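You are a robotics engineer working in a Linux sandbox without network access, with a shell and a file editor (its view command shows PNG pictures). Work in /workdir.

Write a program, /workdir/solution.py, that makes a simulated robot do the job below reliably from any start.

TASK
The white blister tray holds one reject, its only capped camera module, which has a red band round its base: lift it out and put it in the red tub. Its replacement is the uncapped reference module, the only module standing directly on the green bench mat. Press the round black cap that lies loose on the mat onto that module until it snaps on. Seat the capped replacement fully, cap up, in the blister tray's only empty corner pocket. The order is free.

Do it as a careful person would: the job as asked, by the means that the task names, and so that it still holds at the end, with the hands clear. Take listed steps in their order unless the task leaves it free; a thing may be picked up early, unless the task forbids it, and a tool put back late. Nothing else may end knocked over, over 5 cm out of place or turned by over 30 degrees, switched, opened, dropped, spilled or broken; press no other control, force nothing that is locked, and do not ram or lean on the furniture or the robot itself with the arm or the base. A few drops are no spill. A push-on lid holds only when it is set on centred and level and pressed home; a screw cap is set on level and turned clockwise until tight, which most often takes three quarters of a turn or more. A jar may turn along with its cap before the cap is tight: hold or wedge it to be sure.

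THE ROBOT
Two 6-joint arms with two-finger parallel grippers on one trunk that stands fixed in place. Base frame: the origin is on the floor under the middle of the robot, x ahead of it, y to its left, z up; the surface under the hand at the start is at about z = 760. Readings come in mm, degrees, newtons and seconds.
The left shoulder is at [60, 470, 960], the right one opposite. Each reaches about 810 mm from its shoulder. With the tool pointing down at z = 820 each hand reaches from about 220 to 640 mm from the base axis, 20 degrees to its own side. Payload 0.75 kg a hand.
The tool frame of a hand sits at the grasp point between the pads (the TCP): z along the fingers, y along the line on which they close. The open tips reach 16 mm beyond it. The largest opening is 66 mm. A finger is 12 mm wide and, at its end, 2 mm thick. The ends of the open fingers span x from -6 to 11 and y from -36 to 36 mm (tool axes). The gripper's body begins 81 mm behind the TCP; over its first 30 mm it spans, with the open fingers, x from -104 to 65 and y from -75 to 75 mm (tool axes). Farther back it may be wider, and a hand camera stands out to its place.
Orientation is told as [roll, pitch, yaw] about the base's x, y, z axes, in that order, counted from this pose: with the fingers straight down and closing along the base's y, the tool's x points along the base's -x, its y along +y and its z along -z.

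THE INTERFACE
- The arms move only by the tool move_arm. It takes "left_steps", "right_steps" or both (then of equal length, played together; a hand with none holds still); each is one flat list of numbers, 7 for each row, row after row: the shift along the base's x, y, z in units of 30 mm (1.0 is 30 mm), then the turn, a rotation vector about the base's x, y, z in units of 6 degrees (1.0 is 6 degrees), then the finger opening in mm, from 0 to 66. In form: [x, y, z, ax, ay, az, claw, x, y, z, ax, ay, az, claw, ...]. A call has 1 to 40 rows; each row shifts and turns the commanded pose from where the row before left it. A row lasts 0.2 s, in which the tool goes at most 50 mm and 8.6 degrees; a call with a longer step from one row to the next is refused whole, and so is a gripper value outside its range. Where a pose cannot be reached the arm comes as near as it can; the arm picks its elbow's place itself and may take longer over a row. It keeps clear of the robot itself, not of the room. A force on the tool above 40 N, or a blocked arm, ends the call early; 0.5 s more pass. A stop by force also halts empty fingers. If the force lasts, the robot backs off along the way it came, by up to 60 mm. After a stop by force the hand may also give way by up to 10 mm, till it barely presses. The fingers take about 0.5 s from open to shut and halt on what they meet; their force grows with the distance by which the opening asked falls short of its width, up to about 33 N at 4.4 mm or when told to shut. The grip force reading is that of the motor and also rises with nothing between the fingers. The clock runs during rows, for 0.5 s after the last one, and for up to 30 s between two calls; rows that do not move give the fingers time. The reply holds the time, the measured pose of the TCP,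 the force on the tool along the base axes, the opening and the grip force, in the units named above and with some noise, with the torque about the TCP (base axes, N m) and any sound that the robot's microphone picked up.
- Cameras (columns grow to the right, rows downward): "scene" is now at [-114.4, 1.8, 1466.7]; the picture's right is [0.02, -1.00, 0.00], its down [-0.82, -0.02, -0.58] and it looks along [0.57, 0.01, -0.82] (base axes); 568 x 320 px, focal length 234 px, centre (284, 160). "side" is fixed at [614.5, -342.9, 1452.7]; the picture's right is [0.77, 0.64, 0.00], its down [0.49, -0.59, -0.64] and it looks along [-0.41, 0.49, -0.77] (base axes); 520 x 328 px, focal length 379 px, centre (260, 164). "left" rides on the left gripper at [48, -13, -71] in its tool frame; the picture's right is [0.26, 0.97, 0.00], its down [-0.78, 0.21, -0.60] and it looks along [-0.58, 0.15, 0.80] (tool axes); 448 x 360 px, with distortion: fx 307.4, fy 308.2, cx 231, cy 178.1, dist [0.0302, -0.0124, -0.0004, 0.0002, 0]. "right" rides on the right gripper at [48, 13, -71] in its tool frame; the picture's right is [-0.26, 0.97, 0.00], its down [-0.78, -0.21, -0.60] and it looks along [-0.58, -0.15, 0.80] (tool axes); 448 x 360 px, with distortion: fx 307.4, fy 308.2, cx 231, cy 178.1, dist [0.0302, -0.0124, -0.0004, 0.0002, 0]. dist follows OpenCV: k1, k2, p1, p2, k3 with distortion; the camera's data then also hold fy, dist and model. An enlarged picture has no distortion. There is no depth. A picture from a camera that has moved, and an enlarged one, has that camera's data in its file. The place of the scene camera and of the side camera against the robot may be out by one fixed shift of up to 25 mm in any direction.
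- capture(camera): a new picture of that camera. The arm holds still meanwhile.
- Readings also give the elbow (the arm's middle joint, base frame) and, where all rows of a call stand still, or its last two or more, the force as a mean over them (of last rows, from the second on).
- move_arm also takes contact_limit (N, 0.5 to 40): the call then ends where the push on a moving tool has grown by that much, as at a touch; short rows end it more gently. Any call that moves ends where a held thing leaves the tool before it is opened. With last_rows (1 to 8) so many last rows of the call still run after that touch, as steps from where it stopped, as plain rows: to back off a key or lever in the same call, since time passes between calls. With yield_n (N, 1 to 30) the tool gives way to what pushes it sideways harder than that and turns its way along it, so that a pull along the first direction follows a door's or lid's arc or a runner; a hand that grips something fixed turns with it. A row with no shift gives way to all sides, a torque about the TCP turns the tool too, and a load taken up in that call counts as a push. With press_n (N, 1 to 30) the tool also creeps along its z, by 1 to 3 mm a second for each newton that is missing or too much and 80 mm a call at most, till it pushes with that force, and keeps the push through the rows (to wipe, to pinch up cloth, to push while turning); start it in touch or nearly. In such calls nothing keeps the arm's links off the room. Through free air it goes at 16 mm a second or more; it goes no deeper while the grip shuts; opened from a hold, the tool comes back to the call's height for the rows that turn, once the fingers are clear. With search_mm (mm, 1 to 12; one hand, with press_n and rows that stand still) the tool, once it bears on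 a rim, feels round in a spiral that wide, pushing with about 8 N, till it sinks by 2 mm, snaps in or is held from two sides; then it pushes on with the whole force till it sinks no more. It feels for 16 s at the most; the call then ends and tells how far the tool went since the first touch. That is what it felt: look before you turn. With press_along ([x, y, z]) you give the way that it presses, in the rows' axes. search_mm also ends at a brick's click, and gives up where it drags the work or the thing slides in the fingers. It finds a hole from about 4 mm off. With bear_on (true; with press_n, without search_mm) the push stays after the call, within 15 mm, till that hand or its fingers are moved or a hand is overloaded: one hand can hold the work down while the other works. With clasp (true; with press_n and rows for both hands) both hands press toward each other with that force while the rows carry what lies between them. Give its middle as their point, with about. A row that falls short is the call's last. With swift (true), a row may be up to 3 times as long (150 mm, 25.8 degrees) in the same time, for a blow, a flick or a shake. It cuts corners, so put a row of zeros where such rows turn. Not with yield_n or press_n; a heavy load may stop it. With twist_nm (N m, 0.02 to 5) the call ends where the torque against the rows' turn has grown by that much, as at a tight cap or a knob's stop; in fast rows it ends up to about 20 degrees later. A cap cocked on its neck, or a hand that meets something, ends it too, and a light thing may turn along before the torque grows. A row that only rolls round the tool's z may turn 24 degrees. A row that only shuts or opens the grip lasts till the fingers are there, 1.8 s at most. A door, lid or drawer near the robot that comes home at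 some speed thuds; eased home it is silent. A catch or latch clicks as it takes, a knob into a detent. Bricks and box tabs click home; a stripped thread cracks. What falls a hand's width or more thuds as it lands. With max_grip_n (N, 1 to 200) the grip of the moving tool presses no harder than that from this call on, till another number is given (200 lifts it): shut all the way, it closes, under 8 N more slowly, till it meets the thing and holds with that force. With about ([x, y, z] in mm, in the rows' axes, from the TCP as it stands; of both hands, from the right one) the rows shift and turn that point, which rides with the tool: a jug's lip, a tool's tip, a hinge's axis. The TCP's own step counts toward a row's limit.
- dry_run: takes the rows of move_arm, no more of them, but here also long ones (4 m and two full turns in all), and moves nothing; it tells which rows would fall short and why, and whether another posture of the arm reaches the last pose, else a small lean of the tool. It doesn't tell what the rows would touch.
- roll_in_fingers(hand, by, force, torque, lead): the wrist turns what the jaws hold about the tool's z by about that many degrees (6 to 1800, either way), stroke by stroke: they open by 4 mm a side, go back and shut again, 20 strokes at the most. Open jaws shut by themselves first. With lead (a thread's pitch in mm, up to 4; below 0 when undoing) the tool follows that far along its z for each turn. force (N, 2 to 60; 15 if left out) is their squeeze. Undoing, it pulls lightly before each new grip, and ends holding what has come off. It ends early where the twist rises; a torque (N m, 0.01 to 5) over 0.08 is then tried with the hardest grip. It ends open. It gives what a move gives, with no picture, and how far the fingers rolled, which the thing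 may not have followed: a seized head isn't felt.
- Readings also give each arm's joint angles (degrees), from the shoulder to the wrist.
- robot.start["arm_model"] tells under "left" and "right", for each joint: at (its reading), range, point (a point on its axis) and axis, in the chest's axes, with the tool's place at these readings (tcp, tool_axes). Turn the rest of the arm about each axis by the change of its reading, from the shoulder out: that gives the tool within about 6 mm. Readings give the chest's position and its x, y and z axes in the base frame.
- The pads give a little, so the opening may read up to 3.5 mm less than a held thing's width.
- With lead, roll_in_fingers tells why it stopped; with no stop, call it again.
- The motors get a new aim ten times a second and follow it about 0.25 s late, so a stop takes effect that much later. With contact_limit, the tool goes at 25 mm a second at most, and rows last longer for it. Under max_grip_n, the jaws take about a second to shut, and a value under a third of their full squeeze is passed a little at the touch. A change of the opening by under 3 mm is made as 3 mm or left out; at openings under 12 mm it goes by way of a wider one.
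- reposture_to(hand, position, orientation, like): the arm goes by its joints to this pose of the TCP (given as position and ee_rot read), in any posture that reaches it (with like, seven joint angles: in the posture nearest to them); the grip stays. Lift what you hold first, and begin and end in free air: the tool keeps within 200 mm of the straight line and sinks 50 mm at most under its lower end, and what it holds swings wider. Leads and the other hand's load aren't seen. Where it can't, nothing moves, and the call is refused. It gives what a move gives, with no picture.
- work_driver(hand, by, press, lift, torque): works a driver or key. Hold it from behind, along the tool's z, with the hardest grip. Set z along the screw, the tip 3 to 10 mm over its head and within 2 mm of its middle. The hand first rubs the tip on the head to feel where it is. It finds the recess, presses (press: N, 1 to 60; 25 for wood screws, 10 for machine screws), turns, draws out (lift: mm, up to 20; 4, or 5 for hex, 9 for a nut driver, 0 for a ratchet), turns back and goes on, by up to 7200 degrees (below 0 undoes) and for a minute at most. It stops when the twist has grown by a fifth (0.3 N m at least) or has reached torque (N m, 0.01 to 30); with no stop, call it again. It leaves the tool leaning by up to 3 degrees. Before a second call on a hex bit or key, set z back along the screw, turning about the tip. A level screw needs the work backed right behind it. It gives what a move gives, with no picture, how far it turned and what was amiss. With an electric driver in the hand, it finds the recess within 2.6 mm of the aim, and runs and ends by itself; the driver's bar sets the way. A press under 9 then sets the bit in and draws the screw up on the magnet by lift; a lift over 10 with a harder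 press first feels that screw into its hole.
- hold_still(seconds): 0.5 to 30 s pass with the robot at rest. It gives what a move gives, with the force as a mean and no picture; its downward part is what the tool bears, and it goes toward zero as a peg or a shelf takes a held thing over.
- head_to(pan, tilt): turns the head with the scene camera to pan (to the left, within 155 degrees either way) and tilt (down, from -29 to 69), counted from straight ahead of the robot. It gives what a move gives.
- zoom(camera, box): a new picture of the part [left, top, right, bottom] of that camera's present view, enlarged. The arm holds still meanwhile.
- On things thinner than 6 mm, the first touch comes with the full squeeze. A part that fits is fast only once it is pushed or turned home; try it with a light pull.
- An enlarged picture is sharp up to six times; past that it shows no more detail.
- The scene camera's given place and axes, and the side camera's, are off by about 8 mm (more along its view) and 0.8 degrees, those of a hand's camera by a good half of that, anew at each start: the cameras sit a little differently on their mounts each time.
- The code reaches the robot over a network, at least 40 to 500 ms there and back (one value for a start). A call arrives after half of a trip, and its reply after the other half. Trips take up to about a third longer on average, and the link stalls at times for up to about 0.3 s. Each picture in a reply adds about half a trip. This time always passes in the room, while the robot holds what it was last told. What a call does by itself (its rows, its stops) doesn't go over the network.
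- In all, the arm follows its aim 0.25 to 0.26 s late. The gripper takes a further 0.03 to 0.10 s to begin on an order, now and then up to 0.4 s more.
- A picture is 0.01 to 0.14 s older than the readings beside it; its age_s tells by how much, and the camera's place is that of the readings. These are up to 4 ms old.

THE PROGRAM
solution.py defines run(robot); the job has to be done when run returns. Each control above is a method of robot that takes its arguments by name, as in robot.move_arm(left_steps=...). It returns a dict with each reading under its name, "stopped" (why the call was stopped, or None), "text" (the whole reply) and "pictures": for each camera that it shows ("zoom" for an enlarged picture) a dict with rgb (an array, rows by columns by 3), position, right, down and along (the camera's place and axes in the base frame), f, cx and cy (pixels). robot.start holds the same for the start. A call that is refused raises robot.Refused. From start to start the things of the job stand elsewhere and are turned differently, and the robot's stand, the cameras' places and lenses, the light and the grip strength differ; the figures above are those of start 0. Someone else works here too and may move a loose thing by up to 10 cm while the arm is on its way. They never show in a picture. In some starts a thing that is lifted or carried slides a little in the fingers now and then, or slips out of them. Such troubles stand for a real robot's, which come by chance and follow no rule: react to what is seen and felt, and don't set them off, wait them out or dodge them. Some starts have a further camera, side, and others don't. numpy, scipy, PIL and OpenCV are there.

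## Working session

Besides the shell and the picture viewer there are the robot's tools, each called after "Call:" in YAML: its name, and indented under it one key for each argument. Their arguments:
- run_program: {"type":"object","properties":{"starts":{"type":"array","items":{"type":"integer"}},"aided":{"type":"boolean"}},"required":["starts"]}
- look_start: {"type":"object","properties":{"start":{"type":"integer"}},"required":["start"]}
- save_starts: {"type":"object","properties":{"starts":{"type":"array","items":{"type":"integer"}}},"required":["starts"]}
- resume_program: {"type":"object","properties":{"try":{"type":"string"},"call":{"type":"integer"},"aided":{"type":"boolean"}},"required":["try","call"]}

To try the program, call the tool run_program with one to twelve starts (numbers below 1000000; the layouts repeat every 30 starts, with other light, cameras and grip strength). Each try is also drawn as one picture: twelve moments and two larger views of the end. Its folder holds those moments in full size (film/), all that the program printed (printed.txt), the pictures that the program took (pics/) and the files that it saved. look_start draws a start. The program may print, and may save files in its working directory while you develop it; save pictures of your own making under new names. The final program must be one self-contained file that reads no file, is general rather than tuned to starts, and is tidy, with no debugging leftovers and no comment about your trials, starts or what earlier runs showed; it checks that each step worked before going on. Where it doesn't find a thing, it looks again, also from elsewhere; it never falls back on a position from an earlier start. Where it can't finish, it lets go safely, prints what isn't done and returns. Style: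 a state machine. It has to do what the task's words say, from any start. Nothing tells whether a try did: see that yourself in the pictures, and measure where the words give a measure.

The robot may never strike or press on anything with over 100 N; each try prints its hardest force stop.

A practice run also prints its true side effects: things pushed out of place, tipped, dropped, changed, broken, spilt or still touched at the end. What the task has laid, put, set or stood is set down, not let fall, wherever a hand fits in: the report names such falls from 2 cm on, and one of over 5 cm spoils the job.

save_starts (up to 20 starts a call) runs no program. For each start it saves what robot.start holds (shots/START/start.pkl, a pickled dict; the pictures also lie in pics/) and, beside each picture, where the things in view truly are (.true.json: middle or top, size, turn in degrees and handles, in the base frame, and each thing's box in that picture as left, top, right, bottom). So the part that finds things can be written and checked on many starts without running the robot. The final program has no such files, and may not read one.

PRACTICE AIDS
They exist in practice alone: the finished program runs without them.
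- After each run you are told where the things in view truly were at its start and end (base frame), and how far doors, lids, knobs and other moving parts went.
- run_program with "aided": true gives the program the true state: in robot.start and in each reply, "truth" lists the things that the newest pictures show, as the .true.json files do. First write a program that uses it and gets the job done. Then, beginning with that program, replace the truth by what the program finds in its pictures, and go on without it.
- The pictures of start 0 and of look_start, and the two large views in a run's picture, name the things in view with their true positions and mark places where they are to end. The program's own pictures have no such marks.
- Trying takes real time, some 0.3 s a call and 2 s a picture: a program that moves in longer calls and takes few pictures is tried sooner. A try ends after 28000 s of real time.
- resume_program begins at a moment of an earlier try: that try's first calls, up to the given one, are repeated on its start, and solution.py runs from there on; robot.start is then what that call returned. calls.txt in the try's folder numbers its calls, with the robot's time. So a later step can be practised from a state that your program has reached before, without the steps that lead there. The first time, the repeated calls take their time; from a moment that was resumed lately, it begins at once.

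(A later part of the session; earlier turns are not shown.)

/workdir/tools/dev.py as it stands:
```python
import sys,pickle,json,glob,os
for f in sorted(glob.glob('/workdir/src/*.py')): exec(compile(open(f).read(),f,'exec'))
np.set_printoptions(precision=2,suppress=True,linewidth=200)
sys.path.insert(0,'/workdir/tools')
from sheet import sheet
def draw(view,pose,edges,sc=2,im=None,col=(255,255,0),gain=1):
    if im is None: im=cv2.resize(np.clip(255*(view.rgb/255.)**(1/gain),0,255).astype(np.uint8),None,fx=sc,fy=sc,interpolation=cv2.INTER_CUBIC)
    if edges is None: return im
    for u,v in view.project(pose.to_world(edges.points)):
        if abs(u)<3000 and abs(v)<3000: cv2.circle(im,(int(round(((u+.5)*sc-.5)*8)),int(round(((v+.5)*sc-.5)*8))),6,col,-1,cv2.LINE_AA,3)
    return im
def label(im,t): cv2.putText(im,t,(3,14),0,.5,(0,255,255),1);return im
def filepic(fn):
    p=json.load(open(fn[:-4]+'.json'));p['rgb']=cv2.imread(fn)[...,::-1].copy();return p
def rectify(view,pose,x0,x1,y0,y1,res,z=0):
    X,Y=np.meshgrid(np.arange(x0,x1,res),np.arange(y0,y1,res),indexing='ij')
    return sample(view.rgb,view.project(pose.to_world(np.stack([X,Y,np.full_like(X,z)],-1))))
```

```bash
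cd /workdir && cat src/80_plan.py src/40_models.py
```

```text
# ---------------------------------------------------------------------------
# Choosing the hand and its stance
# ---------------------------------------------------------------------------

TILTS = range(12, 41, 4)                        # for fitting parts together
YAW_OFFSETS = (0, -15, 15, -30, 30, -45, 45, -60, 60)
LEANS = range(-26, 31, 8)                       # for moving and turning parts
WIDE_OFFSETS = (0, -30, 30, -60, 60, -90, 90)
MOST_RIGHTING = 54.0                            # degrees by the wrist; the rest is done by rolling
EASY_COST, CRAMPED_COST = 4.0, 18.0

FINGER_POINTS = np.concatenate([np.linspace(corners[k], corners[k + 4], 12)
                                for corners in finger_solids(APPROACH_OPENING) for k in range(4)])
FINGERTIP_POINTS = np.concatenate([corners[:4] for corners in finger_solids(APPROACH_OPENING)])
EYE = np.array([48.0, 0.0, -71.0])
SIGHT_POINTS = np.linspace(TIP + (14, 0, 6), EYE, 12)
BODY_POINTS = np.array([(x, y, -81) for x in (-104, -62, -20, 22, 65) for y in range(-75, 76, 30)]
                       + [(62, y, -58) for y in (-30, 0, 30)])


@dataclass
class Route:
    """Which hand carries a part, and how it stands at both ends."""
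    cost: float = np.inf
    hand: Hand = None
    start: Stance = None
    end: Stance = None
    lean: float = 0.0       # of the part at the end


def cheapest(routes):
    return min(routes, key=lambda route: route.cost, default=Route())


def strain(hand, stance):
    """How awkward a stance is for the arm: near full stretch, with the wrist nearly straight or at its stop,
    or like one that has failed."""
    bearing = hand.bearing(stance.place)
    base = hand.kin.home[0] + hand.kin.axes[0, 2] * (bearing - hand.bearing(hand.kin.tcp))
    cost = sum(4 * math.exp(-((stance.yaw - failed.yaw) / 28) ** 2 - ((stance.tilt - failed.tilt) / 24) ** 2)
               for failed in hand.failed_at(stance.place))
    for height in (20, 90):
        pose = Pose(stance.place + UP * height - stance.axes @ TIP, stance.axes)
        q = hand.kin.inverse(pose, (base, 35, 100, 0, 45, stance.yaw - bearing))
        if q is None or q[4] < 6 or (q < hand.kin.low + 8).any() or (q > hand.kin.high - 8).any():
            return np.inf
        cost += (max(0.0, 62 - q[2]) / 12) ** 2 + (max(0.0, 18 - q[4]) / 8) ** 2
    return cost


def hidden_share(stance, obstacles, survey):
    """How much of the lowest ring by which a part is known the obstacles hide from the hand's camera."""
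    shapes = [thing.shape for thing in survey.things if flat_distance(thing.foot, stance.place) < 18]
    if not shapes and survey.in_tub(stance.place):
        return 0.0
    ring_height = 19 if CAPPED in shapes else 7 if CAP in shapes else 1
    ring = stance.place + Edges.ring(MODULE_RADIUS + 4, ring_height, ANY, 12).points
    rays = np.linspace(ring, stance.place + UP * 12 + stance.axes @ (EYE - TIP), 48)[:24]
    hidden = np.zeros(rays.shape[:2], bool)
    for box, size, height in obstacles:
        hidden |= within(box, size, rays, 0.5) & (rays[..., 2] < box.origin[2] + height)
    return hidden.any(0).mean()


def crowding(hand, stance, obstacles, survey):
    """How near the hand comes to the obstacles on its way in, how much they are in its sight, and how low
    its body hangs over other things on the bench."""
    tool = Pose(stance.place + UP * 4 - stance.axes @ TIP, stance.axes)
    way_in = [tool.to_world(FINGERTIP_POINTS) - hand.slant(stance.place) * height for height in range(8, 41, 8)]
    points = np.concatenate([tool.to_world(np.concatenate([BODY_POINTS, FINGER_POINTS, SIGHT_POINTS])), *way_in])
    body = points[:len(BODY_POINTS)]
    cost = (np.max(BENCH_Z + 105 - body[survey.over_clutter(body), 2], initial=0.0) / 14) ** 2
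    for box, size, height in obstacles:
        local = box.to_local(points)
        gaps = np.c_[np.abs(local[:, :2]) - size / 2, local[:, 2] - height]
        gap, body_gap = gaps.max(1).min(), (gaps[:len(body)] - (15, 15, 0)).max(1).min()
        cost += (max(0.0, 10 - gap) / 8) ** 2 + 8 * (gap < 0.5) + (max(0.0, 20 - body_gap) / 6) ** 2
    return cost + 30 * hidden_share(stance, obstacles, survey)


def best_stance(hand, places, tilt, survey):
    """Cost and stance for working at the first of the places with that tilt."""
    obstacles, best = survey.obstacles(*places), (np.inf, None)
    for offset in YAW_OFFSETS:
        stance = Stance(places[0], hand.bearing(places[0]) + offset, tilt)
        cost = (offset / 30) ** 2 + crowding(hand, stance, obstacles, survey)
        if cost < best[0]:
            best = min(best, (cost + strain(hand, stance), stance), key=lambda choice: choice[0])
    return best


def upright_route(hands, start, end, survey):
    """The easiest way for one hand to carry a part upright and to fit it at the end."""
    routes = []
    for hand, tilt in itertools.product(hands, TILTS):
        if max(hand.reach(start), hand.reach(end)) < 740:
            first_cost, first = best_stance(hand, [start], tilt, survey)
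            last_cost, last = best_stance(hand, [end, start], tilt, survey)
            routes.append(Route(first_cost + last_cost + ((tilt - 20) / 12) ** 2, hand, first, last))
    return cheapest(routes)


def free_route(hand, start, up, ends, survey, righting):
    """The easiest way to take a part whose axis is `up` and to leave it at one of the ends.
    `righting` is the cost of each degree by which it then leans more than it need."""
    def rated(places, offsets):
        obstacles = survey.obstacles(*places)
        for offset, tilt in itertools.product(offsets, LEANS):
            stance = Stance(places[0], hand.bearing(places[0]) + offset, tilt)
            cost = (offset / 70) ** 2 + ((tilt - 16) / 40) ** 2
            yield cost + crowding(hand, stance, obstacles, survey) + strain(hand, stance), offset, stance

    offsets, unavoidable = WIDE_OFFSETS, max(0.0, angle_between(up, UP) - MOST_RIGHTING)
    if math.hypot(up[0], up[1]) > 0.26:
        heading = math.degrees(math.atan2(up[1], up[0])) - hand.bearing(start)
        offsets = [offset for offset in (wrapped(heading), wrapped(heading + 180)) if abs(offset) < 135]
    lasts = [last for end in ends for last in rated([end, start], WIDE_OFFSETS)]
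    routes = []
    for first_cost, first_offset, first in rated([start], offsets):
        lean = math.degrees(math.atan2(up @ yawed(first.yaw)[:, 0], up[2])) + first.tilt
        for last_cost, last_offset, last in lasts:
            if abs(last_offset - first_offset) <= 95:
                left = abs(wrapped(lean - last.tilt))
                cost = first_cost + last_cost + righting * max(0.0, left - unavoidable)
                routes.append(Route(cost, hand, first, last, left))
    return cheapest(routes)


def handy_spots(hands, start, survey):
    """A few free spots that the hands reach with ease, not far from the start."""
    def effort(spot):
        return max(abs(hand.reach(spot) - 470) for hand in hands) + 0.15 * flat_distance(spot, start)

    return sorted(survey.free_spots(), key=effort)[:12:4]


def nearest(hands, place):
    return min(hands, key=lambda hand: hand.reach(place))


def route_aside(hands, start, up, survey):
    """The way to stand a part on open ground, as nearly upright as a hand can turn it. If it will
    still fall over, it is best left near an arm, whose wrist has more freedom there."""
    routes = []
    for hand in hands:
        for spot in handy_spots([hand], start, survey) + handy_spots(hands, start, survey)[:2]:
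            route = free_route(hand, start, up, [spot], survey, 0.25)
            if route.lean > MOST_ROLLING:
                route.cost += 4 + max(0.0, nearest(hands, spot).reach(spot) - 470) / 8
            routes.append(route)
    return cheapest(routes)


def plan_route(hands, start, end, survey):
    """The route to the end, or to a free spot from where it is reached more easily. Tells which of the two it is."""
    best = direct = upright_route(hands, start, end, survey)
    total, giver, taker = direct.cost, nearest(hands, start), nearest(hands, end)
    for spot in handy_spots([giver, taker], start, survey) if direct.cost > EASY_COST else ():
        first = free_route(giver, start, UP, [spot], survey, 0.25)
        cost = first.cost + upright_route(hands, spot, end, survey).cost + 3
        if cost < total:
            best, total = first, cost
    return best, best is direct


# ---------------------------------------------------------------------------
# Shapes of the fingers, the cap, the modules, the tray and the tub
# ---------------------------------------------------------------------------

TIP = np.array([2.85, 0.0, 16.0])     # the middle between the fingertips, in tool axes
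CAP_RADIUS, CAP_HEIGHT = 11.875, 11.25
MODULE_RADIUS, MODULE_HEIGHT = 12.6, 20.0
CAP_SEAT = 12.0               # height of a seated cap's lower rim above the module's foot
PITCH, ROWS, COLUMNS, TRAY_BORDER, POCKET_RIM = 33.75, 8, 6, 21.9, 14.83
TRAY_SIZE = np.array([ROWS - 1, COLUMNS - 1]) * PITCH + 2 * TRAY_BORDER
TRAY_HEIGHT, POCKET_DEPTH = 11.0, 10.0
TUB_SIZE, TUB_HEIGHT = np.array([90.0, 110.0]), 35.0

MODULE_SOLIDS = [(11.6, 8.8, 11.5), (10.0, 11.5, 20.8)]


def finger_edges(opening):
    """Outline of both fingertips, in tool axes, as the hand's camera sees it."""
    parts = []
    for side in (-1, 1):
        near, far = (TIP + (x, side * opening / 2, 0) for x in (5.08, -5.08))
        outer = near + (0, side * 1.37, 0)
        out_way, in_way = np.array([0.189, side * 0.443, -1]), np.array([-0.351, side * 0.096, -1])
        parts += [Edges.line(near - (0.8, 0, 0), far + (0.8, 0, 0), UP, ANY, 0.4),
                  Edges.line(outer + out_way, outer + 24 * out_way, (0, side, 0), ANY, 0.8),
                  Edges.line(far + in_way, far + 28 * in_way, (-1, 0, 0), ANY, 1.0)]
    return Edges.join(parts)


def finger_solids(opening):
    """Corners of the space that each finger takes up, in tool axes."""
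    return [np.array([TIP + (x * (6.5 + spread * rise), side * (opening / 2 + y + flare * rise), 1.5 - rise)
                      for rise in (0, 62) for x, spread in ((1, 0.19), (-1, 0.36))
                      for y, flare in ((-1.5, 0.09), (3, 0.45))]) for side in (-1, 1)]


def box_corners(size, height):
    return np.array(list(itertools.product((-size[0] / 2, size[0] / 2), (-size[1] / 2, size[1] / 2), (0, height))))


def cap_edges(eye):
    """The rings on a cap's top, from the middle of its lower rim."""
    ring = Edges.ring
    return Edges.join([
        ring(7.16, CAP_HEIGHT, BRIGHTER).arc(eye, most=0), ring(6.14, 11.15, DARKER).arc(eye, 0.3),
        ring(9.84, 11.05, DARKER).arc(eye, 0.3), ring(9.84, 11.05, ANY).arc(eye, most=0.3),
        ring(10.67, 7.93, BRIGHTER).arc(eye, 0.1),
        ring(CAP_RADIUS, 7.43, DARKER).arc(eye, 0.3), ring(CAP_RADIUS, 7.43, ANY).arc(eye, -0.2, 0.3)])


def mouth_edges(eye):
    """The rim of a cap that lies open side up."""
    ring = Edges.ring
    return Edges.join([
        ring(11.8, 0, DARKER).arc(eye, 0.1), ring(11.8, 0, ANY).arc(eye, most=0.1),
        ring(10.55, 0, BRIGHTER).arc(eye, most=0.2), ring(10.55, 0, ANY).arc(eye, 0.2)])


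def module_edges(eye):
    """The light band round the reference module's base, with its bright upper rim."""
    ring = Edges.ring
    return Edges.join([ring(12.6, 1.54, DARKER).arc(eye, 0.2), ring(12.33, 8.84, BRIGHTER, 96),
                       ring(12.65, 8.84, DARKER, 96).arc(eye, most=0.25)]).seen_from(eye, MODULE_SOLIDS)


def seated_cap_edges(eye):
    return cap_edges(eye - UP * CAP_SEAT).raised(CAP_SEAT)


def band_edges(eye):
    """What shows of the light band under a cap."""
    return module_edges(eye).arc(eye, 0.3)


def replacement_edges(eye):
    return Edges.join([seated_cap_edges(eye), band_edges(eye)])


class Shape:
    """A turned part, with its origin in the middle of its foot."""

    def __init__(self, name, outline, rings, banded, standing, upturned=None):
        self.name, self.outline = name, np.array(outline)
        self.standing, self.upturned = standing, upturned   # give the edges that show best in these poses
        self.height = outline[-1][1]
        self.middle = UP * self.height / 2
        self.hull = np.concatenate([Edges.ring(radius, z, ANY, 16).points for radius, z in outline])
        parts = [Edges.ring(radius, z, ANY, 48) for radius, z in rings]
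        for z, way in BAND_RIMS if banded else ():
            rim = Edges.ring(MODULE_RADIUS, z, ANY, 64)
            parts.append(Edges(rim.points, rim.along, way, DARKER))
        self.rings = Edges.join(parts)

    def tumbled(self, eye):
        """Its rings and the outline of its walls, as far as they show from any side."""
        parts, bearing, distance = [self.rings], math.atan2(eye[1], eye[0]), math.hypot(eye[0], eye[1])
        for (radius, low), (above, high) in zip(self.outline, self.outline[1:]):
            for side in (-1, 1) if radius == above and distance > 3 * radius else ():
                out = turn(UP * (bearing + side * math.acos(radius / distance)))[:, 0]
                start, end = (out * radius + UP * z for z in (low + 0.4, high - 0.4))
                parts.append(Edges.line(start, end, out, ANY, 1.0))
        edges = Edges.join(parts)
        sight = edges.points[:, None] + unit(eye - edges.points)[:, None] * np.arange(0.7, 24, 1.2)[:, None]
        solid = np.interp(sight[..., 2], self.outline[:, 1], self.outline[:, 0], 0, 0)
        return edges[~(np.hypot(sight[..., 0], sight[..., 1]) < solid - 0.2).any(1)]

    def edges_for(self, pose):
        if abs(pose.up[2]) < 0.82:
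            return self.tumbled
        return self.standing if pose.up[2] > 0 else self.upturned or self.tumbled

    def underside(self, pose):
        """The point below its middle that is level with its lowest point."""
        return at_height(pose.to_world(self.middle), pose.to_world(self.hull)[:, 2].min())


def on_module(profile):
    return [(radius, z + CAP_SEAT) for radius, z in profile]


BAND_RIMS = [(1.5, -UP), (8.87, UP)]    # their heights, and the ways that lead off the band

# Outlines and sharp rings, as pairs of radius and height
CAP_OUTLINE = [(CAP_RADIUS, 0.0), (CAP_RADIUS, 7.43), (10.67, 7.93), (10.67, 10.3), (9.84, 11.05)]
CAP_RINGS = [(11.8, 0.0), (10.6, 0.0), (CAP_RADIUS, 7.43), (10.8, 8.0), (9.84, 11.05), (7.16, CAP_HEIGHT)]
BASE_OUTLINE = [(11.85, 0.7), (MODULE_RADIUS, 1.5), (MODULE_RADIUS, 8.87), (11.6, 8.9), (11.6, 11.5)]
BARREL_OUTLINE = [(10.0, 11.6), (10.0, MODULE_HEIGHT)]
MODULE_RINGS = [BASE_OUTLINE[0], BASE_OUTLINE[-1], BARREL_OUTLINE[-1]]
CAPPED_FORM = (BASE_OUTLINE + on_module(CAP_OUTLINE), BASE_OUTLINE[:1] + on_module(CAP_RINGS), True)

CAP = Shape("loose cap", CAP_OUTLINE, CAP_RINGS, False, cap_edges, mouth_edges)
MODULE = Shape("uncapped module", BASE_OUTLINE + BARREL_OUTLINE, MODULE_RINGS, True, module_edges)
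CAPPED = Shape("capped module", *CAPPED_FORM, seated_cap_edges)
REPLACEMENT = Shape("capped replacement", *CAPPED_FORM, replacement_edges)


def stands(pose):
    return angle_between(pose.up, UP) < 15


def seen_by(view, edges):
    """The model that fit_edges takes, for edges that depend on the eye's place."""
    return lambda pose: edges(pose.to_local(view.position))


def tub_edges(eye):
    """The tub's outline: the foot of the walls that face the eye, and the rim of the others."""
    parts = []
    for axis, side in itertools.product((0, 1), (-1, 1)):
        out, along = side * np.eye(3)[[axis, 1 - axis]]
        middle = out * TUB_SIZE[axis] / 2 + UP * (0 if eye @ out > TUB_SIZE[axis] / 2 else TUB_HEIGHT)
        half = along * (TUB_SIZE[1 - axis] / 2 - 10)
        parts.append(Edges.line(middle - half, middle + half, out, GREENER, 1.5))
    return Edges.join(parts)


def pocket_centre(row, column):
    return np.array([(row - (ROWS - 1) / 2) * PITCH, (column - (COLUMNS - 1) / 2) * PITCH, 0.0])


def tray_edges():
    """The tray's outline and the rims of its pockets, from the middle of its top."""
    x, y, _ = pocket_centre(ROWS - 1, COLUMNS - 1) + TRAY_BORDER
    outline, rims = [], []
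    for side in (-1, 1):
        outline += [Edges.line((side * x, 5 - y, 0), (side * x, y - 5, 0), (side, 0, 0), DARKER, 2),
                    Edges.line((5 - x, side * y, 0), (x - 5, side * y, 0), (0, side, 0), DARKER, 2)]
        for row, column in np.ndindex(ROWS, COLUMNS):
            for out, along in np.eye(3)[[[0, 1], [1, 0]]]:
                middle = pocket_centre(row, column) + side * POCKET_RIM * out
                rims.append(Edges.line(middle - 6 * along, middle + 6 * along, side * out, BRIGHTER, 2.9))
    return Edges.join(outline), Edges.join(outline + rims)


TRAY_OUTLINE, TRAY_EDGES = tray_edges()
TRAY_GRID = level_grid(*(np.arange(-side / 2, side / 2, 1.5) for side in TRAY_SIZE), 0.0)


def fit_part(view, edges, guess, across, along, tilt_sd, tilts=(0,), step=0.45):
    """Pose and share of found edges of a cap or module within `across` and `along` mm of a guess.
    The search starts from each pair of the tilts, in degrees."""
    model, scale = seen_by(view, edges), view.f / view.depth(guess.origin)
    shifts = shifts_in_view(view, guess.origin, across, along, step, 5.5 * step)
    middle, starts = UP * np.median(model(guess).points[:, 2]), []
    for tilt in itertools.product(tilts, tilts, [0]):
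        axes = guess.axes @ turn(np.radians(tilt))
        pose = Pose(guess.to_world(middle) - axes @ middle, axes)
        scores = search_edges(view, model(pose)[::2], pose, shifts, max(0.8, round(0.45 * step * scale, 1)), 4.0)
        starts.append((scores.max(), pose.moved(shifts[scores.argmax()])))
    start = max(starts, key=lambda found: found[0])[1]
    return fit_edges(view, model, start, (1.35 * step, 1.35 * step, 0.5, 0.4, 0.3, 0.3), 10.0, tilt_sd)


def fit_tumbled(view, shape, middle, across):
    """Pose and share of found edges of a part that lies anyhow, with its middle near a point."""
    model, blur = seen_by(view, shape.tumbled), round(0.7 * view.f / view.depth(middle), 1)

    def best_fit(poses, shifts, count):
        starts = []
        for pose in poses:
            edges = model(pose)[::2]
            scores = search_edges(view, edges, pose, shifts, blur, 3.0)
            starts.append((scores.max() * len(edges.points) ** 0.5, pose.moved(shifts[scores.argmax()])))
        fits = [fit_edges(view, model, start, (1.6, 1.2, 0.8, 0.6, 0.4, 0.4), 10.0, (15, 15, 0.1), 1.5)
                for _, start in sorted(starts, key=lambda found: -found[0])[:count]]
        return max(fits, key=lambda fit: len(model(fit[0]).points) * (fit[1] - 0.35))

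    def posed(middle, axes):
        return Pose(middle - axes @ shape.middle, axes)

    heights = np.linspace(-0.995, 0.995, 160)
    spiral = [turn(UP * 2.4 * k) @ turn((0, math.acos(z), 0)) for k, z in enumerate(heights)]
    rough, _ = best_fit([posed(middle, axes) for axes in spiral], shifts_in_view(view, middle, across, 16, 1.3, 16), 10)
    nearby = [posed(rough.to_world(shape.middle), rough.axes @ turn(np.radians(tilt)))
              for tilt in itertools.product((-8, 0, 8), (-8, 0, 8), [0])]
    return best_fit(nearby, shifts_in_view(view, middle, 3, 16, 0.7, 4), 4)


def track(view, edges, guess, tilt_sd, tilts=(0,), least=0.5):
    """Pose of a cap or module that is expected at the guess, or None. It searches ever more widely."""
    best = guess, 0.0
    for across in (3, 8, 16):
        fit = fit_part(view, edges, guess, across, min(1.3 * across, 11), tilt_sd, tilts if across < 10 else (0,))
        best = max(best, fit, key=lambda fit: fit[1])
        if best[1] > least + 0.15:
            break
    track.share = (across, round(best[1], 2))  #dbg
    return best[0] if best[1] > least else None


def fit_fingers(view, tool, opening):
    """Where the fingers truly are as the camera sees them, and the share of their outline found."""
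    edges = finger_edges(opening)
    shifts = shifts_in_view(view, tool.to_world(TIP), 14, 22, 0.8, 2.0)
    scores = search_edges(view, edges[::2], tool, shifts, 1.2, 3.0)
    fits = [fit_edges(view, lambda pose: edges, tool.moved(shifts[k]), (1.2, 0.8, 0.5, 0.5), 10.0, 0.15)
            for k in np.argsort(-scores)[:3]]
    return max(fits, key=lambda fit: fit[1])
```

```bash
cd /workdir && cat tools/story.py tmp/v4.py; grep -n -v "^  " runs/051_start193/log.txt | head -100
```

```text
import sys,re,glob
# story.py runprefix [maxlines]: short story of each run
mx=int(sys.argv[2]) if len(sys.argv)>2 else 14
for d in sorted(glob.glob('/workdir/runs/'+sys.argv[1]+'*'),key=lambda d:int(d.split('start')[-1])):
    out=[];cur=''
    for l in open(d+'/log.txt'):
        l=re.sub(r'\[ +','[',re.sub(r'  +',' ',l.rstrip())).replace('.00','')
        if l.startswith('TRUE'):
            p=re.findall(r'(\w+)(\[.*?\])/(\w+)',l);cur+=' {'+' '.join(f'{a}{b}/{c}' for a,b,c in p if c not in('0','None'))+'}'
        elif l.startswith('route'): cur+=' '+re.sub(r'route (l|r)\w+ ',r'\1',l.split(' [')[0])
        elif re.match(r'[A-Z_]+:',l): cur+=' <'+re.sub(r'the (left|right) (arm was stopped: |hand )|stopped in row.*hand\): |; the commanded.*','',l)[:75]+'>'
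        elif 'heard' in l: cur+=' '+l.split('heard: ')[1][:12]
        elif l.startswith(('The job','Not done','Traceback')) or 'Error' in l: cur+=' '+l[:90]
        elif l.startswith('== SURVEY') and cur: out.append(cur.replace(' {}',''));cur=''
    out.append(cur.replace(' {}',''))
    print('--',d.split('/')[-1],len(out));print('\n'.join(out[:mx]))
exec(open('/workdir/tools/dev.py').read())
_,T,log=pickle.load(open(f'runs/{sys.argv[1]}/data.pkl','rb'))
if len(sys.argv)==2: print(' '.join(f"{e['n']}{e['tag'][:2]}" for e in log));sys.exit()
ims=[]
for e in log:
  if str(e['n']) in sys.argv[2:]:
    p=e['pic'];im=np.clip(255*(p['rgb']/255.)**0.75,0,255).astype(np.uint8)
    im=cv2.resize(im,(400,int(400*im.shape[0]/im.shape[1])),interpolation=cv2.INTER_AREA)[:322]
    ims.append(label(np.pad(im,((0,322-im.shape[0]),(0,0),(0,0))),f"{e['n']} {e['tag']}"))
sheet(ims,4,'tmp/a.png')
1:left fingers 0.93 [-8.92  0.48  5.14]
2:right fingers 0.94 [ 0.08 -1.16 -2.95]
3:== SURVEY t=0
7:survey [501.10 -28.71 771.00] [ 312.13  209.17  759.99] loose cap[ 423  272] uncapped module[ 477  222]
10:route left 0.1 PRESS_CAP [(413, 0, 16), (485, 0, 16)] 0
11:TRUE rou[ 420  280  766]/0 ref[ 474  231  770]/0 red[382  -3 771]/0 rej[ 307  215  777]/0
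12:== PICK_UP t=7
14:DRAG: cap [ 49.00  11.00   0.00] tub [ 350.00  222.00  777.00] gap 41
15:left fingers 0.98 [-8.91  0.52  5.20]
18:PICK_UP: the tub has been moved
19:== RECOVER t=34
20:== LET_GO t=34
21:== SURVEY t=34
26:survey [501.09 -28.71 771.00] [ 355.06  216.75  759.99] uncapped module[ 476  222] loose cap[ 423  272]
27:route left 1.3 PRESS_CAP [(413, -15, 16), (485, 0, 16)] 0
28:TRUE rou[ 420  280  766]/0 ref[ 474  231  770]/0 red[382  -3 771]/0 rej[ 350  222  777]/0
29:== PICK_UP t=39
42:== PRESS_CAP t=65
71:== SURVEY t=111
75:survey [501.09 -28.71 771.00] [ 355.03  216.72  759.99] capped module[ 475  225]
77:route left 0.1 SEAT [(482, 0, 20), (525, 0, 20)] 0
78:TRUE rou[ 474  234  777]/0 ref[ 474  234  770]/0 red[382  -3 771]/0 rej[ 350  222  777]/0
79:== PICK_UP t=114
91:PICK_UP: the left arm was stopped: stopped in row 7 (left hand): the held thing left the tool; the commanded pose is now the measured one
92:== RECOVER t=142
93:== LET_GO t=143
95:== SURVEY t=147
99:survey [501.09 -28.71 771.00] [ 355.01  216.70  759.99] None[ 465  242]
101:route left 0.5 SEAT [(465, 15, 16), (525, 0, 16)] 0
102:TRUE rou[ 450  252  773]/90 ref[ 454  247  773]/90 red[382  -3 771]/0 rej[ 350  222  777]/0
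103:== PICK_UP t=150
107:route left 5.5 SET_ASIDE [(461, -26, 22), (515, -90, -26)] 40
121:PICK_UP: the left arm was stopped: stopped in row 7 (left hand): the held thing left the tool; the commanded pose is now the measured one
122:== RECOVER t=201
123:== LET_GO t=202
125:== SURVEY t=206
129:survey [501.09 -28.71 771.00] [ 355.04  216.74  759.99] None[ 482  215]
132:route left 3.4 SEAT [(465, -15, 16), (525, 0, 16)] 0
133:TRUE rou[ 478  218  773]/90 ref[ 473  223  773]/90 red[382  -3 771]/0 rej[ 350  222  777]/0
134:== PICK_UP t=209
138:route left 17.0 SET_ASIDE [(486, -19, -10), (444, -30, 30)] 52
152:== SET_ASIDE t=257
161:== SURVEY t=276
166:survey [501.09 -28.71 771.00] [ 355.05  216.73  759.99] None[ 477  314]
169:route left 22.7 PRESS_CAP [(445, 0, 12), (485, 15, 12)] 0
170:TRUE rou[ 473  314  772]/90 ref[ 467  321  772]/90 red[382  -3 771]/0 rej[ 350  222  777]/0
171:== PICK_UP t=279
187:PICK_UP: the left hand does not see the loose cap
188:== RECOVER t=310
189:== LET_GO t=310
190:== SURVEY t=310
195:survey [501.09 -28.71 771.00] [ 355.09  216.78  759.99] None[ 477  314]
198:route left 23.6 PRESS_CAP [(413, -15, 12), (485, 15, 12)] 0
199:TRUE rou[ 473  314  772]/90 ref[ 467  321  772]/90 red[382  -3 771]/0 rej[ 350  222  777]/0
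200:== PICK_UP t=321
216:PICK_UP: the left hand does not see the loose cap
217:== RECOVER t=350
218:== LET_GO t=350
219:== SURVEY t=350
224:survey [501.09 -28.71 771.00] [ 355.03  216.69  759.99] None[ 477  314]
227:route left 0.5 PRESS_CAP [(465, 15, 16), (485, 0, 16)] 0
228:TRUE rou[ 473  314  772]/90 ref[ 467  321  772]/90 red[382  -3 771]/0 rej[ 350  222  777]/0
229:== PICK_UP t=362
250:PICK_UP: the left hand does not see the loose cap
251:== RECOVER t=399
252:== LET_GO t=399
253:== SURVEY t=399
258:survey [501.09 -28.71 771.00] [ 355.08  216.76  759.99] None[ 477  314]
261:route left 36.2 PRESS_CAP [(425, 30, 16), (485, 60, 16)] 0
262:TRUE rou[ 473  314  772]/90 ref[ 467  321  772]/90 red[382  -3 771]/0 rej[ 350  222  777]/0
263:== PICK_UP t=410
284:route left 7.5 SET_ASIDE [(444, -31, -2), (384, -30, 30)] 60
300:PICK_UP: the left hand does not see the loose cap
301:== RECOVER t=486
302:== LET_GO t=486
303:== SURVEY t=486
308:survey [501.09 -28.71 771.00] [ 355.01  216.71  759.99] None[ 477  314]
311:route left 26.8 PRESS_CAP [(389, 0, 16), (485, 60, 16)] 0
312:TRUE rou[ 473  314  772]/90 ref[ 467  321  772]/90 red[382  -3 771]/0 rej[ 350  222  777]/0
313:== PICK_UP t=497
319:route left 34.5 SET_ASIDE [(432, -25, -2), (384, -30, 30)] 62
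335:PICK_UP: the left hand does not see the loose cap
336:== RECOVER t=540
337:== LET_GO t=540
338:== SURVEY t=540
343:survey [501.09 -28.71 771.00] [ 355.05  216.72  759.99] None[ 477  314]
346:TRUE rou[ 473  314  772]/90 ref[ 467  321  772]/90 red[382  -3 771]/0 rej[ 350  222  777]/0
347:SURVEY: the loose cap is not in sight
348:== SURVEY t=552
353:survey [499.65 -27.57 771.00] [ 353.29  217.87  759.99] None[ 476  314]
356:route left 28.0 PRESS_CAP [(444, 30, 16), (485, 60, 16)] 0
357:TRUE rou[ 473  314  772]/90 ref[ 467  321  772]/90 red[382  -3 771]/0 rej[ 350  222  777]/0
358:== PICK_UP t=552
374:PICK_UP: the left hand does not see the loose cap
375:== RECOVER t=588
376:== LET_GO t=588
377:== SURVEY t=588
378:TRUE rou[ 473  314  772]/90 ref[ 467  321  772]/90 red[382  -3 771]/0 rej[ 350  222  777]/0
379:== FINISH t=588
380:Not done: the cap is not snapped onto the replacement; the replacement is not seated in the corner pocket; the reject is not in the tub
```

```bash
cd /workdir && sed -n 104,200p runs/051_start193/log.txt; python3 tmp/v4.py 051_start193 169 188 190 191 194 195 196 197; cat src/50_find.py
```

```text
  cand capped module [ 469.82  249.30  767.60] [ 476.26  250.77  742.23] [ 0.01  0.00  1.00] 0.17
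  coarse [ 479.58  249.94  726.50] [-0.03 -0.25  0.97] 0.24
  tumbled [ 469.97  238.97  769.54] [-0.56  0.83  0.04] 0.73 0.95
route left 5.5 SET_ASIDE [(461, -26, 22), (515, -90, -26)] 40
  cand capped module [ 459.03  235.01  767.60] [ 459.95  230.40  744.06] [ 0.01 -0.01  1.00] 0.2
  coarse [ 467.28  221.01  740.49] [ 0.04  0.38  0.93] 0.26
  tumbled [ 460.11  230.59  770.06] [-0.54  0.84  0.04] 0.71 1.0
  tub moved? 0.0 1.0
  take [  3.47  17.72  41.86] [-0.55  0.84  0.03] (3, 0.67)
  take [  0.38  10.78  28.47] [-0.54  0.84  0.03] (3, 0.66)
    adv left [ 4.90  0.48 -6.72] [-0.20  0.37  0.72] 436
  take [  1.42   7.94  21.41] [-0.54  0.84  0.03] (3, 0.67)
    adv left [  4.94   1.67 -10.51] [ 1.62 -1.29  0.11] 441
  take [ 2.82  4.48  9.95] [-0.54  0.84  0.03] (3, 0.67)
    adv left [  2.96   3.28 -10.36] [-1.56 -0.67  0.26] 445
  take [-1.02  1.11  0.58] [-0.54  0.84  0.03] (3, 0.7)
   !! stopped 143 stopped in row 7 (left hand): the held thing left the tool; the commanded pose is now the measured one
PICK_UP: the left arm was stopped: stopped in row 7 (left hand): the held thing left the tool; the commanded pose is now the measured one
== RECOVER t=201
== LET_GO t=202
    rise 58 -2 108
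== SURVEY t=206
  tub [ 355.04  216.74  759.99] 0.94 [0.0, 0.72, 0.41]
  identify capped module [(array([ 481.50,  215.00]), 0.41)]
  darkened [ 0.00  0.00  0.00  0.00]
survey [501.09 -28.71 771.00] [ 355.04  216.74  759.99] None[ 482  215]
  recalled [ 465.00  242.00  760.00]
  recalled [ 422.87  272.04  760.00]
route left 3.4 SEAT [(465, -15, 16), (525, 0, 16)] 0
TRUE rou[ 478  218  773]/90 ref[ 473  223  773]/90 red[382  -3 771]/0 rej[ 350  222  777]/0
== PICK_UP t=209
  cand capped module [ 478.82  213.30  767.60] [ 475.48  220.72  748.74] [ 0.08 -0.05  1.00] 0.22
  coarse [ 465.45  228.60  758.81] [ 0.25 -0.26  0.93] 0.28
  tumbled [ 467.42  227.31  770.47] [ 0.62 -0.78 -0.03] 0.71 1.0
route left 17.0 SET_ASIDE [(486, -19, -10), (444, -30, 30)] 52
  cand capped module [ 482.08  219.79  767.60] [ 480.38  223.22  735.72] [ 0.00 -0.02  1.00] 0.24
  coarse [ 499.31  210.83  714.68] [-0.28 -0.01  0.96] 0.22
  tumbled [ 473.44  229.72  767.05] [ 0.63 -0.78 -0.02] 0.75 0.99
  tub moved? 0.0 1.0
  take [-23.88  13.27  39.20] [ 0.62 -0.78 -0.02] (3, 0.6)
  take [-17.09   9.84  24.39] [ 0.63 -0.78 -0.02] (3, 0.6)
    adv left [ 6.31  0.77 -6.97] [-1.11 -0.06 -1.03] 484
  take [-11.33   7.78  16.89] [ 0.63 -0.77 -0.02] (3, 0.65)
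    adv left [ 5.93  2.37 -8.60] [ 0.55 -0.93  0.30] 488
  take [-4.32  4.20  9.51] [ 0.63 -0.78 -0.02] (3, 0.65)
    adv left [  3.94   2.98 -10.12] [-0.43  0.51 -0.18] 493
  take [-0.58 -0.20 -0.53] [ 0.63 -0.78 -0.02] (3, 0.6)
    rise 46 -5 69
== SET_ASIDE t=257
    adv left [  7.35   3.38 -13.75] [-0.27 -1.75 -0.65] 433
    snk left [ 0.00  0.00 -3.50] [ 1.90 -1.30  1.80] 432
  lower 1.7 [-7.10  3.30  8.90]
    snk left [ 0.00  0.00 -3.50] [ 1.97 -1.49  3.00] 434
  lower 0.5 [-7.50  3.10 11.80]
  roll 51 [-0.61  0.79 -0.00] [ 15.73  16.66  16.93]
   !! 180 heard: pop
    rise 58 -2 121
== SURVEY t=276
  tub [ 355.05  216.73  759.99] 0.94 [0.0, 0.72, 0.4]
  identify loose cap [(array([ 477.00,  314.00]), 0.43)]
  identify uncapped module [(array([ 477.00,  314.00]), 0.17)]
  darkened [ 0.00  0.00  0.00  0.00]
survey [501.09 -28.71 771.00] [ 355.05  216.73  759.99] None[ 477  314]
  recalled [ 465.00  242.00  760.00]
  recalled [ 422.87  272.04  760.00]
route left 22.7 PRESS_CAP [(445, 0, 12), (485, 15, 12)] 0
TRUE rou[ 473  314  772]/90 ref[ 467  321  772]/90 red[382  -3 771]/0 rej[ 350  222  777]/0
== PICK_UP t=279
  cand loose cap [ 478.82  318.30  767.60] [ 484.84  325.79  745.31] [-0.01  0.02  1.00] 0.17
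  coarse [ 486.66  326.10  741.69] [ 0.32 -0.35  0.88] 0.26
  coarse [ 497.90  314.56  737.42] [-0.22  0.38 -0.90] 0.34
  cand uncapped module [ 478.82  318.30  767.60] [ 487.15  321.87  735.10] [ 0.00 -0.02  1.00] 0.19
  tumbled [ 462.30  327.54  778.68] [ 0.64 -0.77 -0.03] 0.55 0.74
  cand loose cap [ 475.82  315.30  767.60] [ 476.71  322.71  757.66] [ 0.00  0.07  1.00] 0.22
  coarse [ 490.40  322.69  742.01] [ 0.29 -0.37  0.88] 0.3
  coarse [ 473.34  324.24  765.22] [ 0.31  0.37 -0.88] 0.31
  cand uncapped module [ 475.82  315.30  767.60] [ 466.88  322.79  767.89] [-0.01 -0.01  1.00] 0.28
  tumbled [ 456.59  327.69  780.47] [ 0.64 -0.77 -0.04] 0.61 0.74
  cand loose cap [ 478.82  321.30  767.60] [ 475.18  325.38  769.92] [ 0.01 -0.01  1.00] 0.19
  coarse [ 469.81  322.27  767.82] [-0.28  0.19  0.94] 0.17
  coarse [ 498.50  321.79  743.11] [-0.42 -0.27 -0.87] 0.35
  cand uncapped module [ 478.82  321.30  767.60] [ 472.65  318.00  772.38] [-0.02  0.01  1.00] 0.22
  tumbled [ 469.65  330.47  767.03] [ 0.53 -0.82  0.21] 0.49 0.64
PICK_UP: the left hand does not see the loose cap
== RECOVER t=310
== LET_GO t=310
== SURVEY t=310
  tub [ 355.09  216.78  759.99] 0.94 [0.0, 0.72, 0.4]
  identify loose cap [(array([ 477.00,  314.00]), 0.45)]
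  identify uncapped module [(array([ 477.00,  314.00]), 0.16)]
  darkened [ 0.00  0.00  0.00  0.00]
survey [501.09 -28.71 771.00] [ 355.09  216.78  759.99] None[ 477  314]
  recalled [ 465.00  242.00  760.00]
  recalled [ 422.87  272.04  760.00]
route left 23.6 PRESS_CAP [(413, -15, 12), (485, 15, 12)] 0
TRUE rou[ 473  314  772]/90 ref[ 467  321  772]/90 red[382  -3 771]/0 rej[ 350  222  777]/0
== PICK_UP t=321


# ---------------------------------------------------------------------------
# Finding things
# ---------------------------------------------------------------------------

def colours(view):
    """Which pixels have the mat's green, which are red, and which are grey, from black to white."""
    rgb = smooth(view.rgb, 1.0)
    green, yellow = ((rgb[..., 1] - rgb[..., k]) / (rgb.sum(2) + 20) for k in (0, 2))
    level = np.median(green[green > 0.05]) if (green > 0.05).mean() > 0.02 else 0.1
    mat, red = (green > 0.55 * max(level, 0.075)) & (yellow > -0.1), green < -0.07
    return np.dstack([mat, red, ~mat & ~red & (np.abs(yellow) < 0.1)]).astype(np.float32)


class Ground:
    """A picture laid flat on a level plane and sorted into mat, red and grey."""

    def __init__(self, view, middle, reach, step=1.5):
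        ticks = np.arange(-reach, reach + step, step)
        self.step = step
        self.points = level_grid(middle[0] + ticks, middle[1] + ticks, middle[2])
        pixels = view.project(self.points)
        self.seen = view.clear(pixels) & (view.depth(self.points) > 20)
        self.bright = sample(smooth(view.rgb.mean(2), 0.7), pixels)
        self.mat, self.red, self.grey = self.seen & (np.moveaxis(sample(colours(view), pixels), 2, 0) > 0.5)

    def share(self, mask, outer, inner=0.0):
        """The share of a ring round each point that the mask covers."""
        size = int(outer / self.step)
        radii = np.hypot(*np.mgrid[-size:size + 1, -size:size + 1]) * self.step
        ring = ((radii >= inner) & (radii <= outer)).astype(np.float32)
        return cv2.filter2D(mask.astype(np.float32), -1, ring / ring.sum(), borderType=cv2.BORDER_CONSTANT)

    def small_things(self, in_tub=False):
        """Middles of grey things of a cap's size that have mat, or the tub's red, round them."""
        mat, red, seen = (self.share(mask, 29, 23) for mask in (self.mat, self.red, self.seen))
        clear = (mat + (1.0 if in_tub else 0.8) * red) / np.maximum(seen, 0.5)
        score = smooth(self.share(self.grey, 9) * clear, 3 / self.step)
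        peaks = (score == ndimage.maximum_filter(score, int(20 / self.step))) & (score > (0.3 if in_tub else 0.42))
        peaks &= (self.share(self.grey, 29, 23) < 0.3) & ((red if in_tub else mat) > 0.25)
        return self.points[peaks][np.argsort(-score[peaks])]

    def is_solid(self, spot):
        """Whether a spot has black in it or a wide span of brightness, as shadows and reflections have not."""
        distance = np.linalg.norm(self.points - spot, axis=-1)
        around = np.median(self.bright[self.seen & (distance > 23) & (distance < 29)])
        dark, light = np.percentile(self.bright[distance < 14], (8, 95))
        return dark < 0.33 * around or light - dark > 1.1 * around

    def best_box(self, votes, size, yaws, within):
        """The rectangle whose outline best parts the votes for it from those against, and its score."""
        count = int((np.linalg.norm(size) / 2 + 25) / self.step)
        grid = np.stack(np.mgrid[-count:count + 1, -count:count + 1], -1) * self.step
        near = np.linalg.norm(self.points - self.points.mean((0, 1)), axis=-1) <= within
        best = (None, -1.0)
        for yaw in yaws:
            axes = yawed(yaw)
            beyond = (np.abs(grid @ axes[:2, :2]) - size / 2).max(-1)
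            inner, outer = (beyond < 0) & (beyond > -25), (beyond > 0) & (beyond < 14)
            kernel = (inner / inner.sum() - outer / outer.sum()) / 2
            score = near * cv2.filter2D(votes, -1, kernel.astype(np.float32), borderType=cv2.BORDER_CONSTANT)
            if score.max() > best[1]:
                best = (Pose(self.points.reshape(-1, 3)[score.argmax()], axes), float(score.max()))
        return best

    def votes(self, mask):
        """1 where the mask holds, -1 where it is seen not to, and 0 where nothing is seen."""
        return (self.seen * (2.0 * mask - 1)).astype(np.float32)


def find_tub(view, guess, reach, height_sd):
    """The tub's foot, or None. The fit starts from the guess, and from where it is red both
    at the height of the rim and on the mat."""
    foot, rim = (Ground(view, guess.origin + UP * z, reach + 90, 2.5) for z in (0, TUB_HEIGHT))
    votes = np.minimum(foot.votes(foot.red), rim.votes(rim.red))
    rough, score = foot.best_box(votes, TUB_SIZE, range(0, 180, 6), reach)
    fits = [fit_edges(view, seen_by(view, tub_edges), start, (16, 12, 8, 5, 3, 2),
                      (20, 20, height_sd), (height_sd / 2, height_sd / 2, 8), 3)
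            for start in (guess, rough, Pose(rough.origin, yawed(rough.yaw + 90)))]
    tub, share = max(fits, key=lambda fit: fit[1])
    print("  tub", tub.origin, round(score, 2), [round(f[1], 2) for f in fits])  #dbg
    return tub if score > 0.75 or (score > 0.15 and share > 0.6) else None


def rough_tray(view, middle, reach, yaws):
    """The greyest patch of the tray's size, and its score."""
    ground = Ground(view, middle, reach + 200, 3.0)
    return ground.best_box(ground.votes(ground.grey), TRAY_SIZE, yaws, reach)


def find_tray(view, guess, reach, tilt_sd):
    """The tray's top near a guess, and the share of its edges that were found."""
    yaws = guess.yaw + np.arange(-9, 10, 3)
    starts = sorted((rough_tray(view, guess.origin + UP * z, reach, yaws) for z in range(-30, 31, 10)),
                    key=lambda found: -found[1])
    best = guess, 0.0
    for tray in [tray for tray, _ in starts] + [guess]:
        tray, _ = fit_edges(view, lambda pose: TRAY_OUTLINE, tray, (12, 12, 8, 4), 30, (tilt_sd, tilt_sd, 5), 8)
        tray = recounted(view, fit_tray(view, tray, (5, 4, 3, 2, 1.5), tilt_sd)[0], guess)
        best = max(best, fit_tray(view, tray, (5, 4, 3, 2, 1.5, 1), tilt_sd), key=lambda fit: fit[1])
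        if best[1] > 0.8:
            break
    return best


def recounted(view, tray, guess):
    """The pockets repeat, so a fit may be off by some. Shifts it to cover the most white and the least
    mat, which count most close to the camera. Where little of either shows, it stays near the guess."""
    (mat, _, grey), bright = np.moveaxis(colours(view), 2, 0), smooth(view.rgb.mean(2), 1.0)
    grid = TRAY_GRID[::2, ::2]
    close = max(view.depth(tray.to_world(grid)).min(), 120.0)
    pixels = view.project(tray.to_world(grid))
    votes = grey * (bright > 0.42 * sample(bright, pixels)[view.clear(pixels)].max(initial=0)) - mat

    def merit(pose):
        points = pose.to_world(grid)
        shown, weights = view.project(points), (close / np.maximum(view.depth(points), close)) ** 2
        covered = (sample(votes, shown) * weights)[view.clear(shown)].sum()
        return covered - 0.6 * flat_distance(pose.origin, guess.origin)

    steps = PITCH * np.arange(-2, 3)
    recounted.scores = sorted([int(merit(tray.carry(Pose((x, y, 0))))) for x, y in itertools.product(steps, steps)])[-3:]  #dbg
    return max((tray.carry(Pose((x, y, 0))) for x, y in itertools.product(steps, steps)), key=merit)


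def fit_tray(view, guess, reaches, turn_sd):
    return fit_edges(view, lambda pose: TRAY_EDGES, guess, reaches, 10, turn_sd, 2)


def track_tray(view, guess):
    """Pose of the tray that is expected at the guess, or None."""
    tray, share = fit_tray(view, guess, (6, 4, 3, 2, 1.5, 1), 0.5)
    if share < 0.7:
        shifts = shifts_in_view(view, view.on_plane((view.cx, 90), guess.origin[2]), 13, 8, 1.3, 4)
        scores = search_edges(view, TRAY_EDGES[::3], guess, shifts, 2.0, 4.0)
        second = fit_tray(view, guess.moved(shifts[scores.argmax()]), (4, 3, 2, 1.5, 1), 0.5)
        tray, share = max((tray, share), second, key=lambda fit: fit[1])
    counted = recounted(view, tray, guess)
    if flat_distance(counted.origin, tray.origin) > PITCH / 2:
        tray, share = fit_tray(view, counted, (4, 3, 2, 1.5, 1), 0.5)
    track.share = round(share, 2)  #dbg
    return tray if share > 0.55 else None


def slid_to_height(view, point, z):
    """The point on the same line of sight that is at the height z."""
    return view.on_plane(view.project(point), z)


def find_standing(view, shape, middle, level):
    """Pose of a part that stands with its middle near a point, or None."""
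    pose, share = fit_part(view, shape.standing, Pose(middle - level @ shape.middle, level), 9, 26, 3.0)
    print("  cand", shape.name, middle, pose.origin, pose.up, round(share, 2))  #dbg
    return pose if share > 0.65 and stands(pose) else None


def find_fallen(view, shape, middle, on_tray):
    """Pose of a part that lies anyhow with its middle near a point, or None."""
    for axes in (np.eye(3), UPSIDE_DOWN) if shape.upturned else (np.eye(3),):
        guess = Pose(middle - axes @ shape.middle, axes)
        rough, _ = fit_part(view, shape.edges_for(guess), guess, 13, 26, 6.0, (-18, 0, 18), 0.9)
        pose, share = fit_part(view, shape.edges_for(guess), rough, 3, 8, 6.0)
        print("  coarse", pose.origin, pose.up, round(share, 2))  #dbg
        if share > 0.68:
            return pose
    if shape is CAP and find_standing(view, MODULE, middle, np.eye(3)):
        return None
    pose, share = fit_tumbled(view, shape, middle, 14)
    print("  tumbled", pose.origin, pose.up, round(share, 2), round(ground_round(view, shape, pose), 2))  #dbg
    if share < 0.48:
        return None
    if shape.edges_for(pose) != shape.tumbled:
        pose, share = fit_part(view, shape.edges_for(pose), pose, 3, 8, 3.0)
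        return pose if share > 0.68 else None
    if on_tray:
        return pose
    if ground_round(view, shape, pose) < (2 * (1 - share) if shape is CAP else 0.2):
        return None
    too_low = max(0.0, middle[2] - 16 - shape.underside(pose)[2])       # its size tells its distance poorly
    return Pose(slid_to_height(view, pose.origin, pose.origin[2] + too_low), pose.axes)


def ground_round(view, shape, pose):
    """The share of a part's outline beside which the mat's or the tub's colour shows."""
    outside = ~view.cover([pose.to_world(shape.hull)])
    distance = cv2.distanceTransform(outside, cv2.DIST_L2, 3) * view.depth(pose.origin) / view.f
    beside = colours(view)[(distance > 1) & (distance < 4) & (view.hidden == 0)]
    return beside[:, :2].sum() / max(len(beside), 1)


class TrayPicture:
    """The tray's brightness, against that of its white border."""

    def __init__(self, view, tray):
        self.view, self.tray, self.bright = view, tray, smooth(view.rgb.mean(2), 0.7)
        self.white = 1.0
        self.white = np.median(self.shade(TRAY_OUTLINE.points - 3 * TRAY_OUTLINE.across))

    def shade(self, points):
        return sample(self.bright, self.view.project(self.tray.to_world(points))) / self.white

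    def disc(self, pocket, radius, height, percentile):
        points = np.concatenate([Edges.ring(radius * k / 3, height, ANY, 6 * k).points for k in (1, 2, 3)])
        return np.percentile(self.shade(pocket_centre(*pocket) + points), percentile)

    def is_empty(self, pocket):
        """A black module darkens its pocket."""
        return self.disc(pocket, 9, 0, 25) > 0.31

    def cap_grey(self, pocket):
        """A cap's top is lighter than a module's lens."""
        return self.disc(pocket, 5.5, CAPPED.height - POCKET_DEPTH, 30)

    def darkened(self, earlier):
        """The places that have turned darker since an earlier picture, as where a part has fallen."""
        change = smooth(np.maximum(earlier.shade(TRAY_GRID) - self.shade(TRAY_GRID) - 0.15, 0), 4.5)
        peaks = (change == ndimage.maximum_filter(change, 25)) & (change > 0.08)
        print("  darkened", np.sort(change[change == ndimage.maximum_filter(change, 25)])[::-1][:4])  #dbg
        return self.tray.to_world(TRAY_GRID[peaks][np.argsort(-change[peaks])])
```

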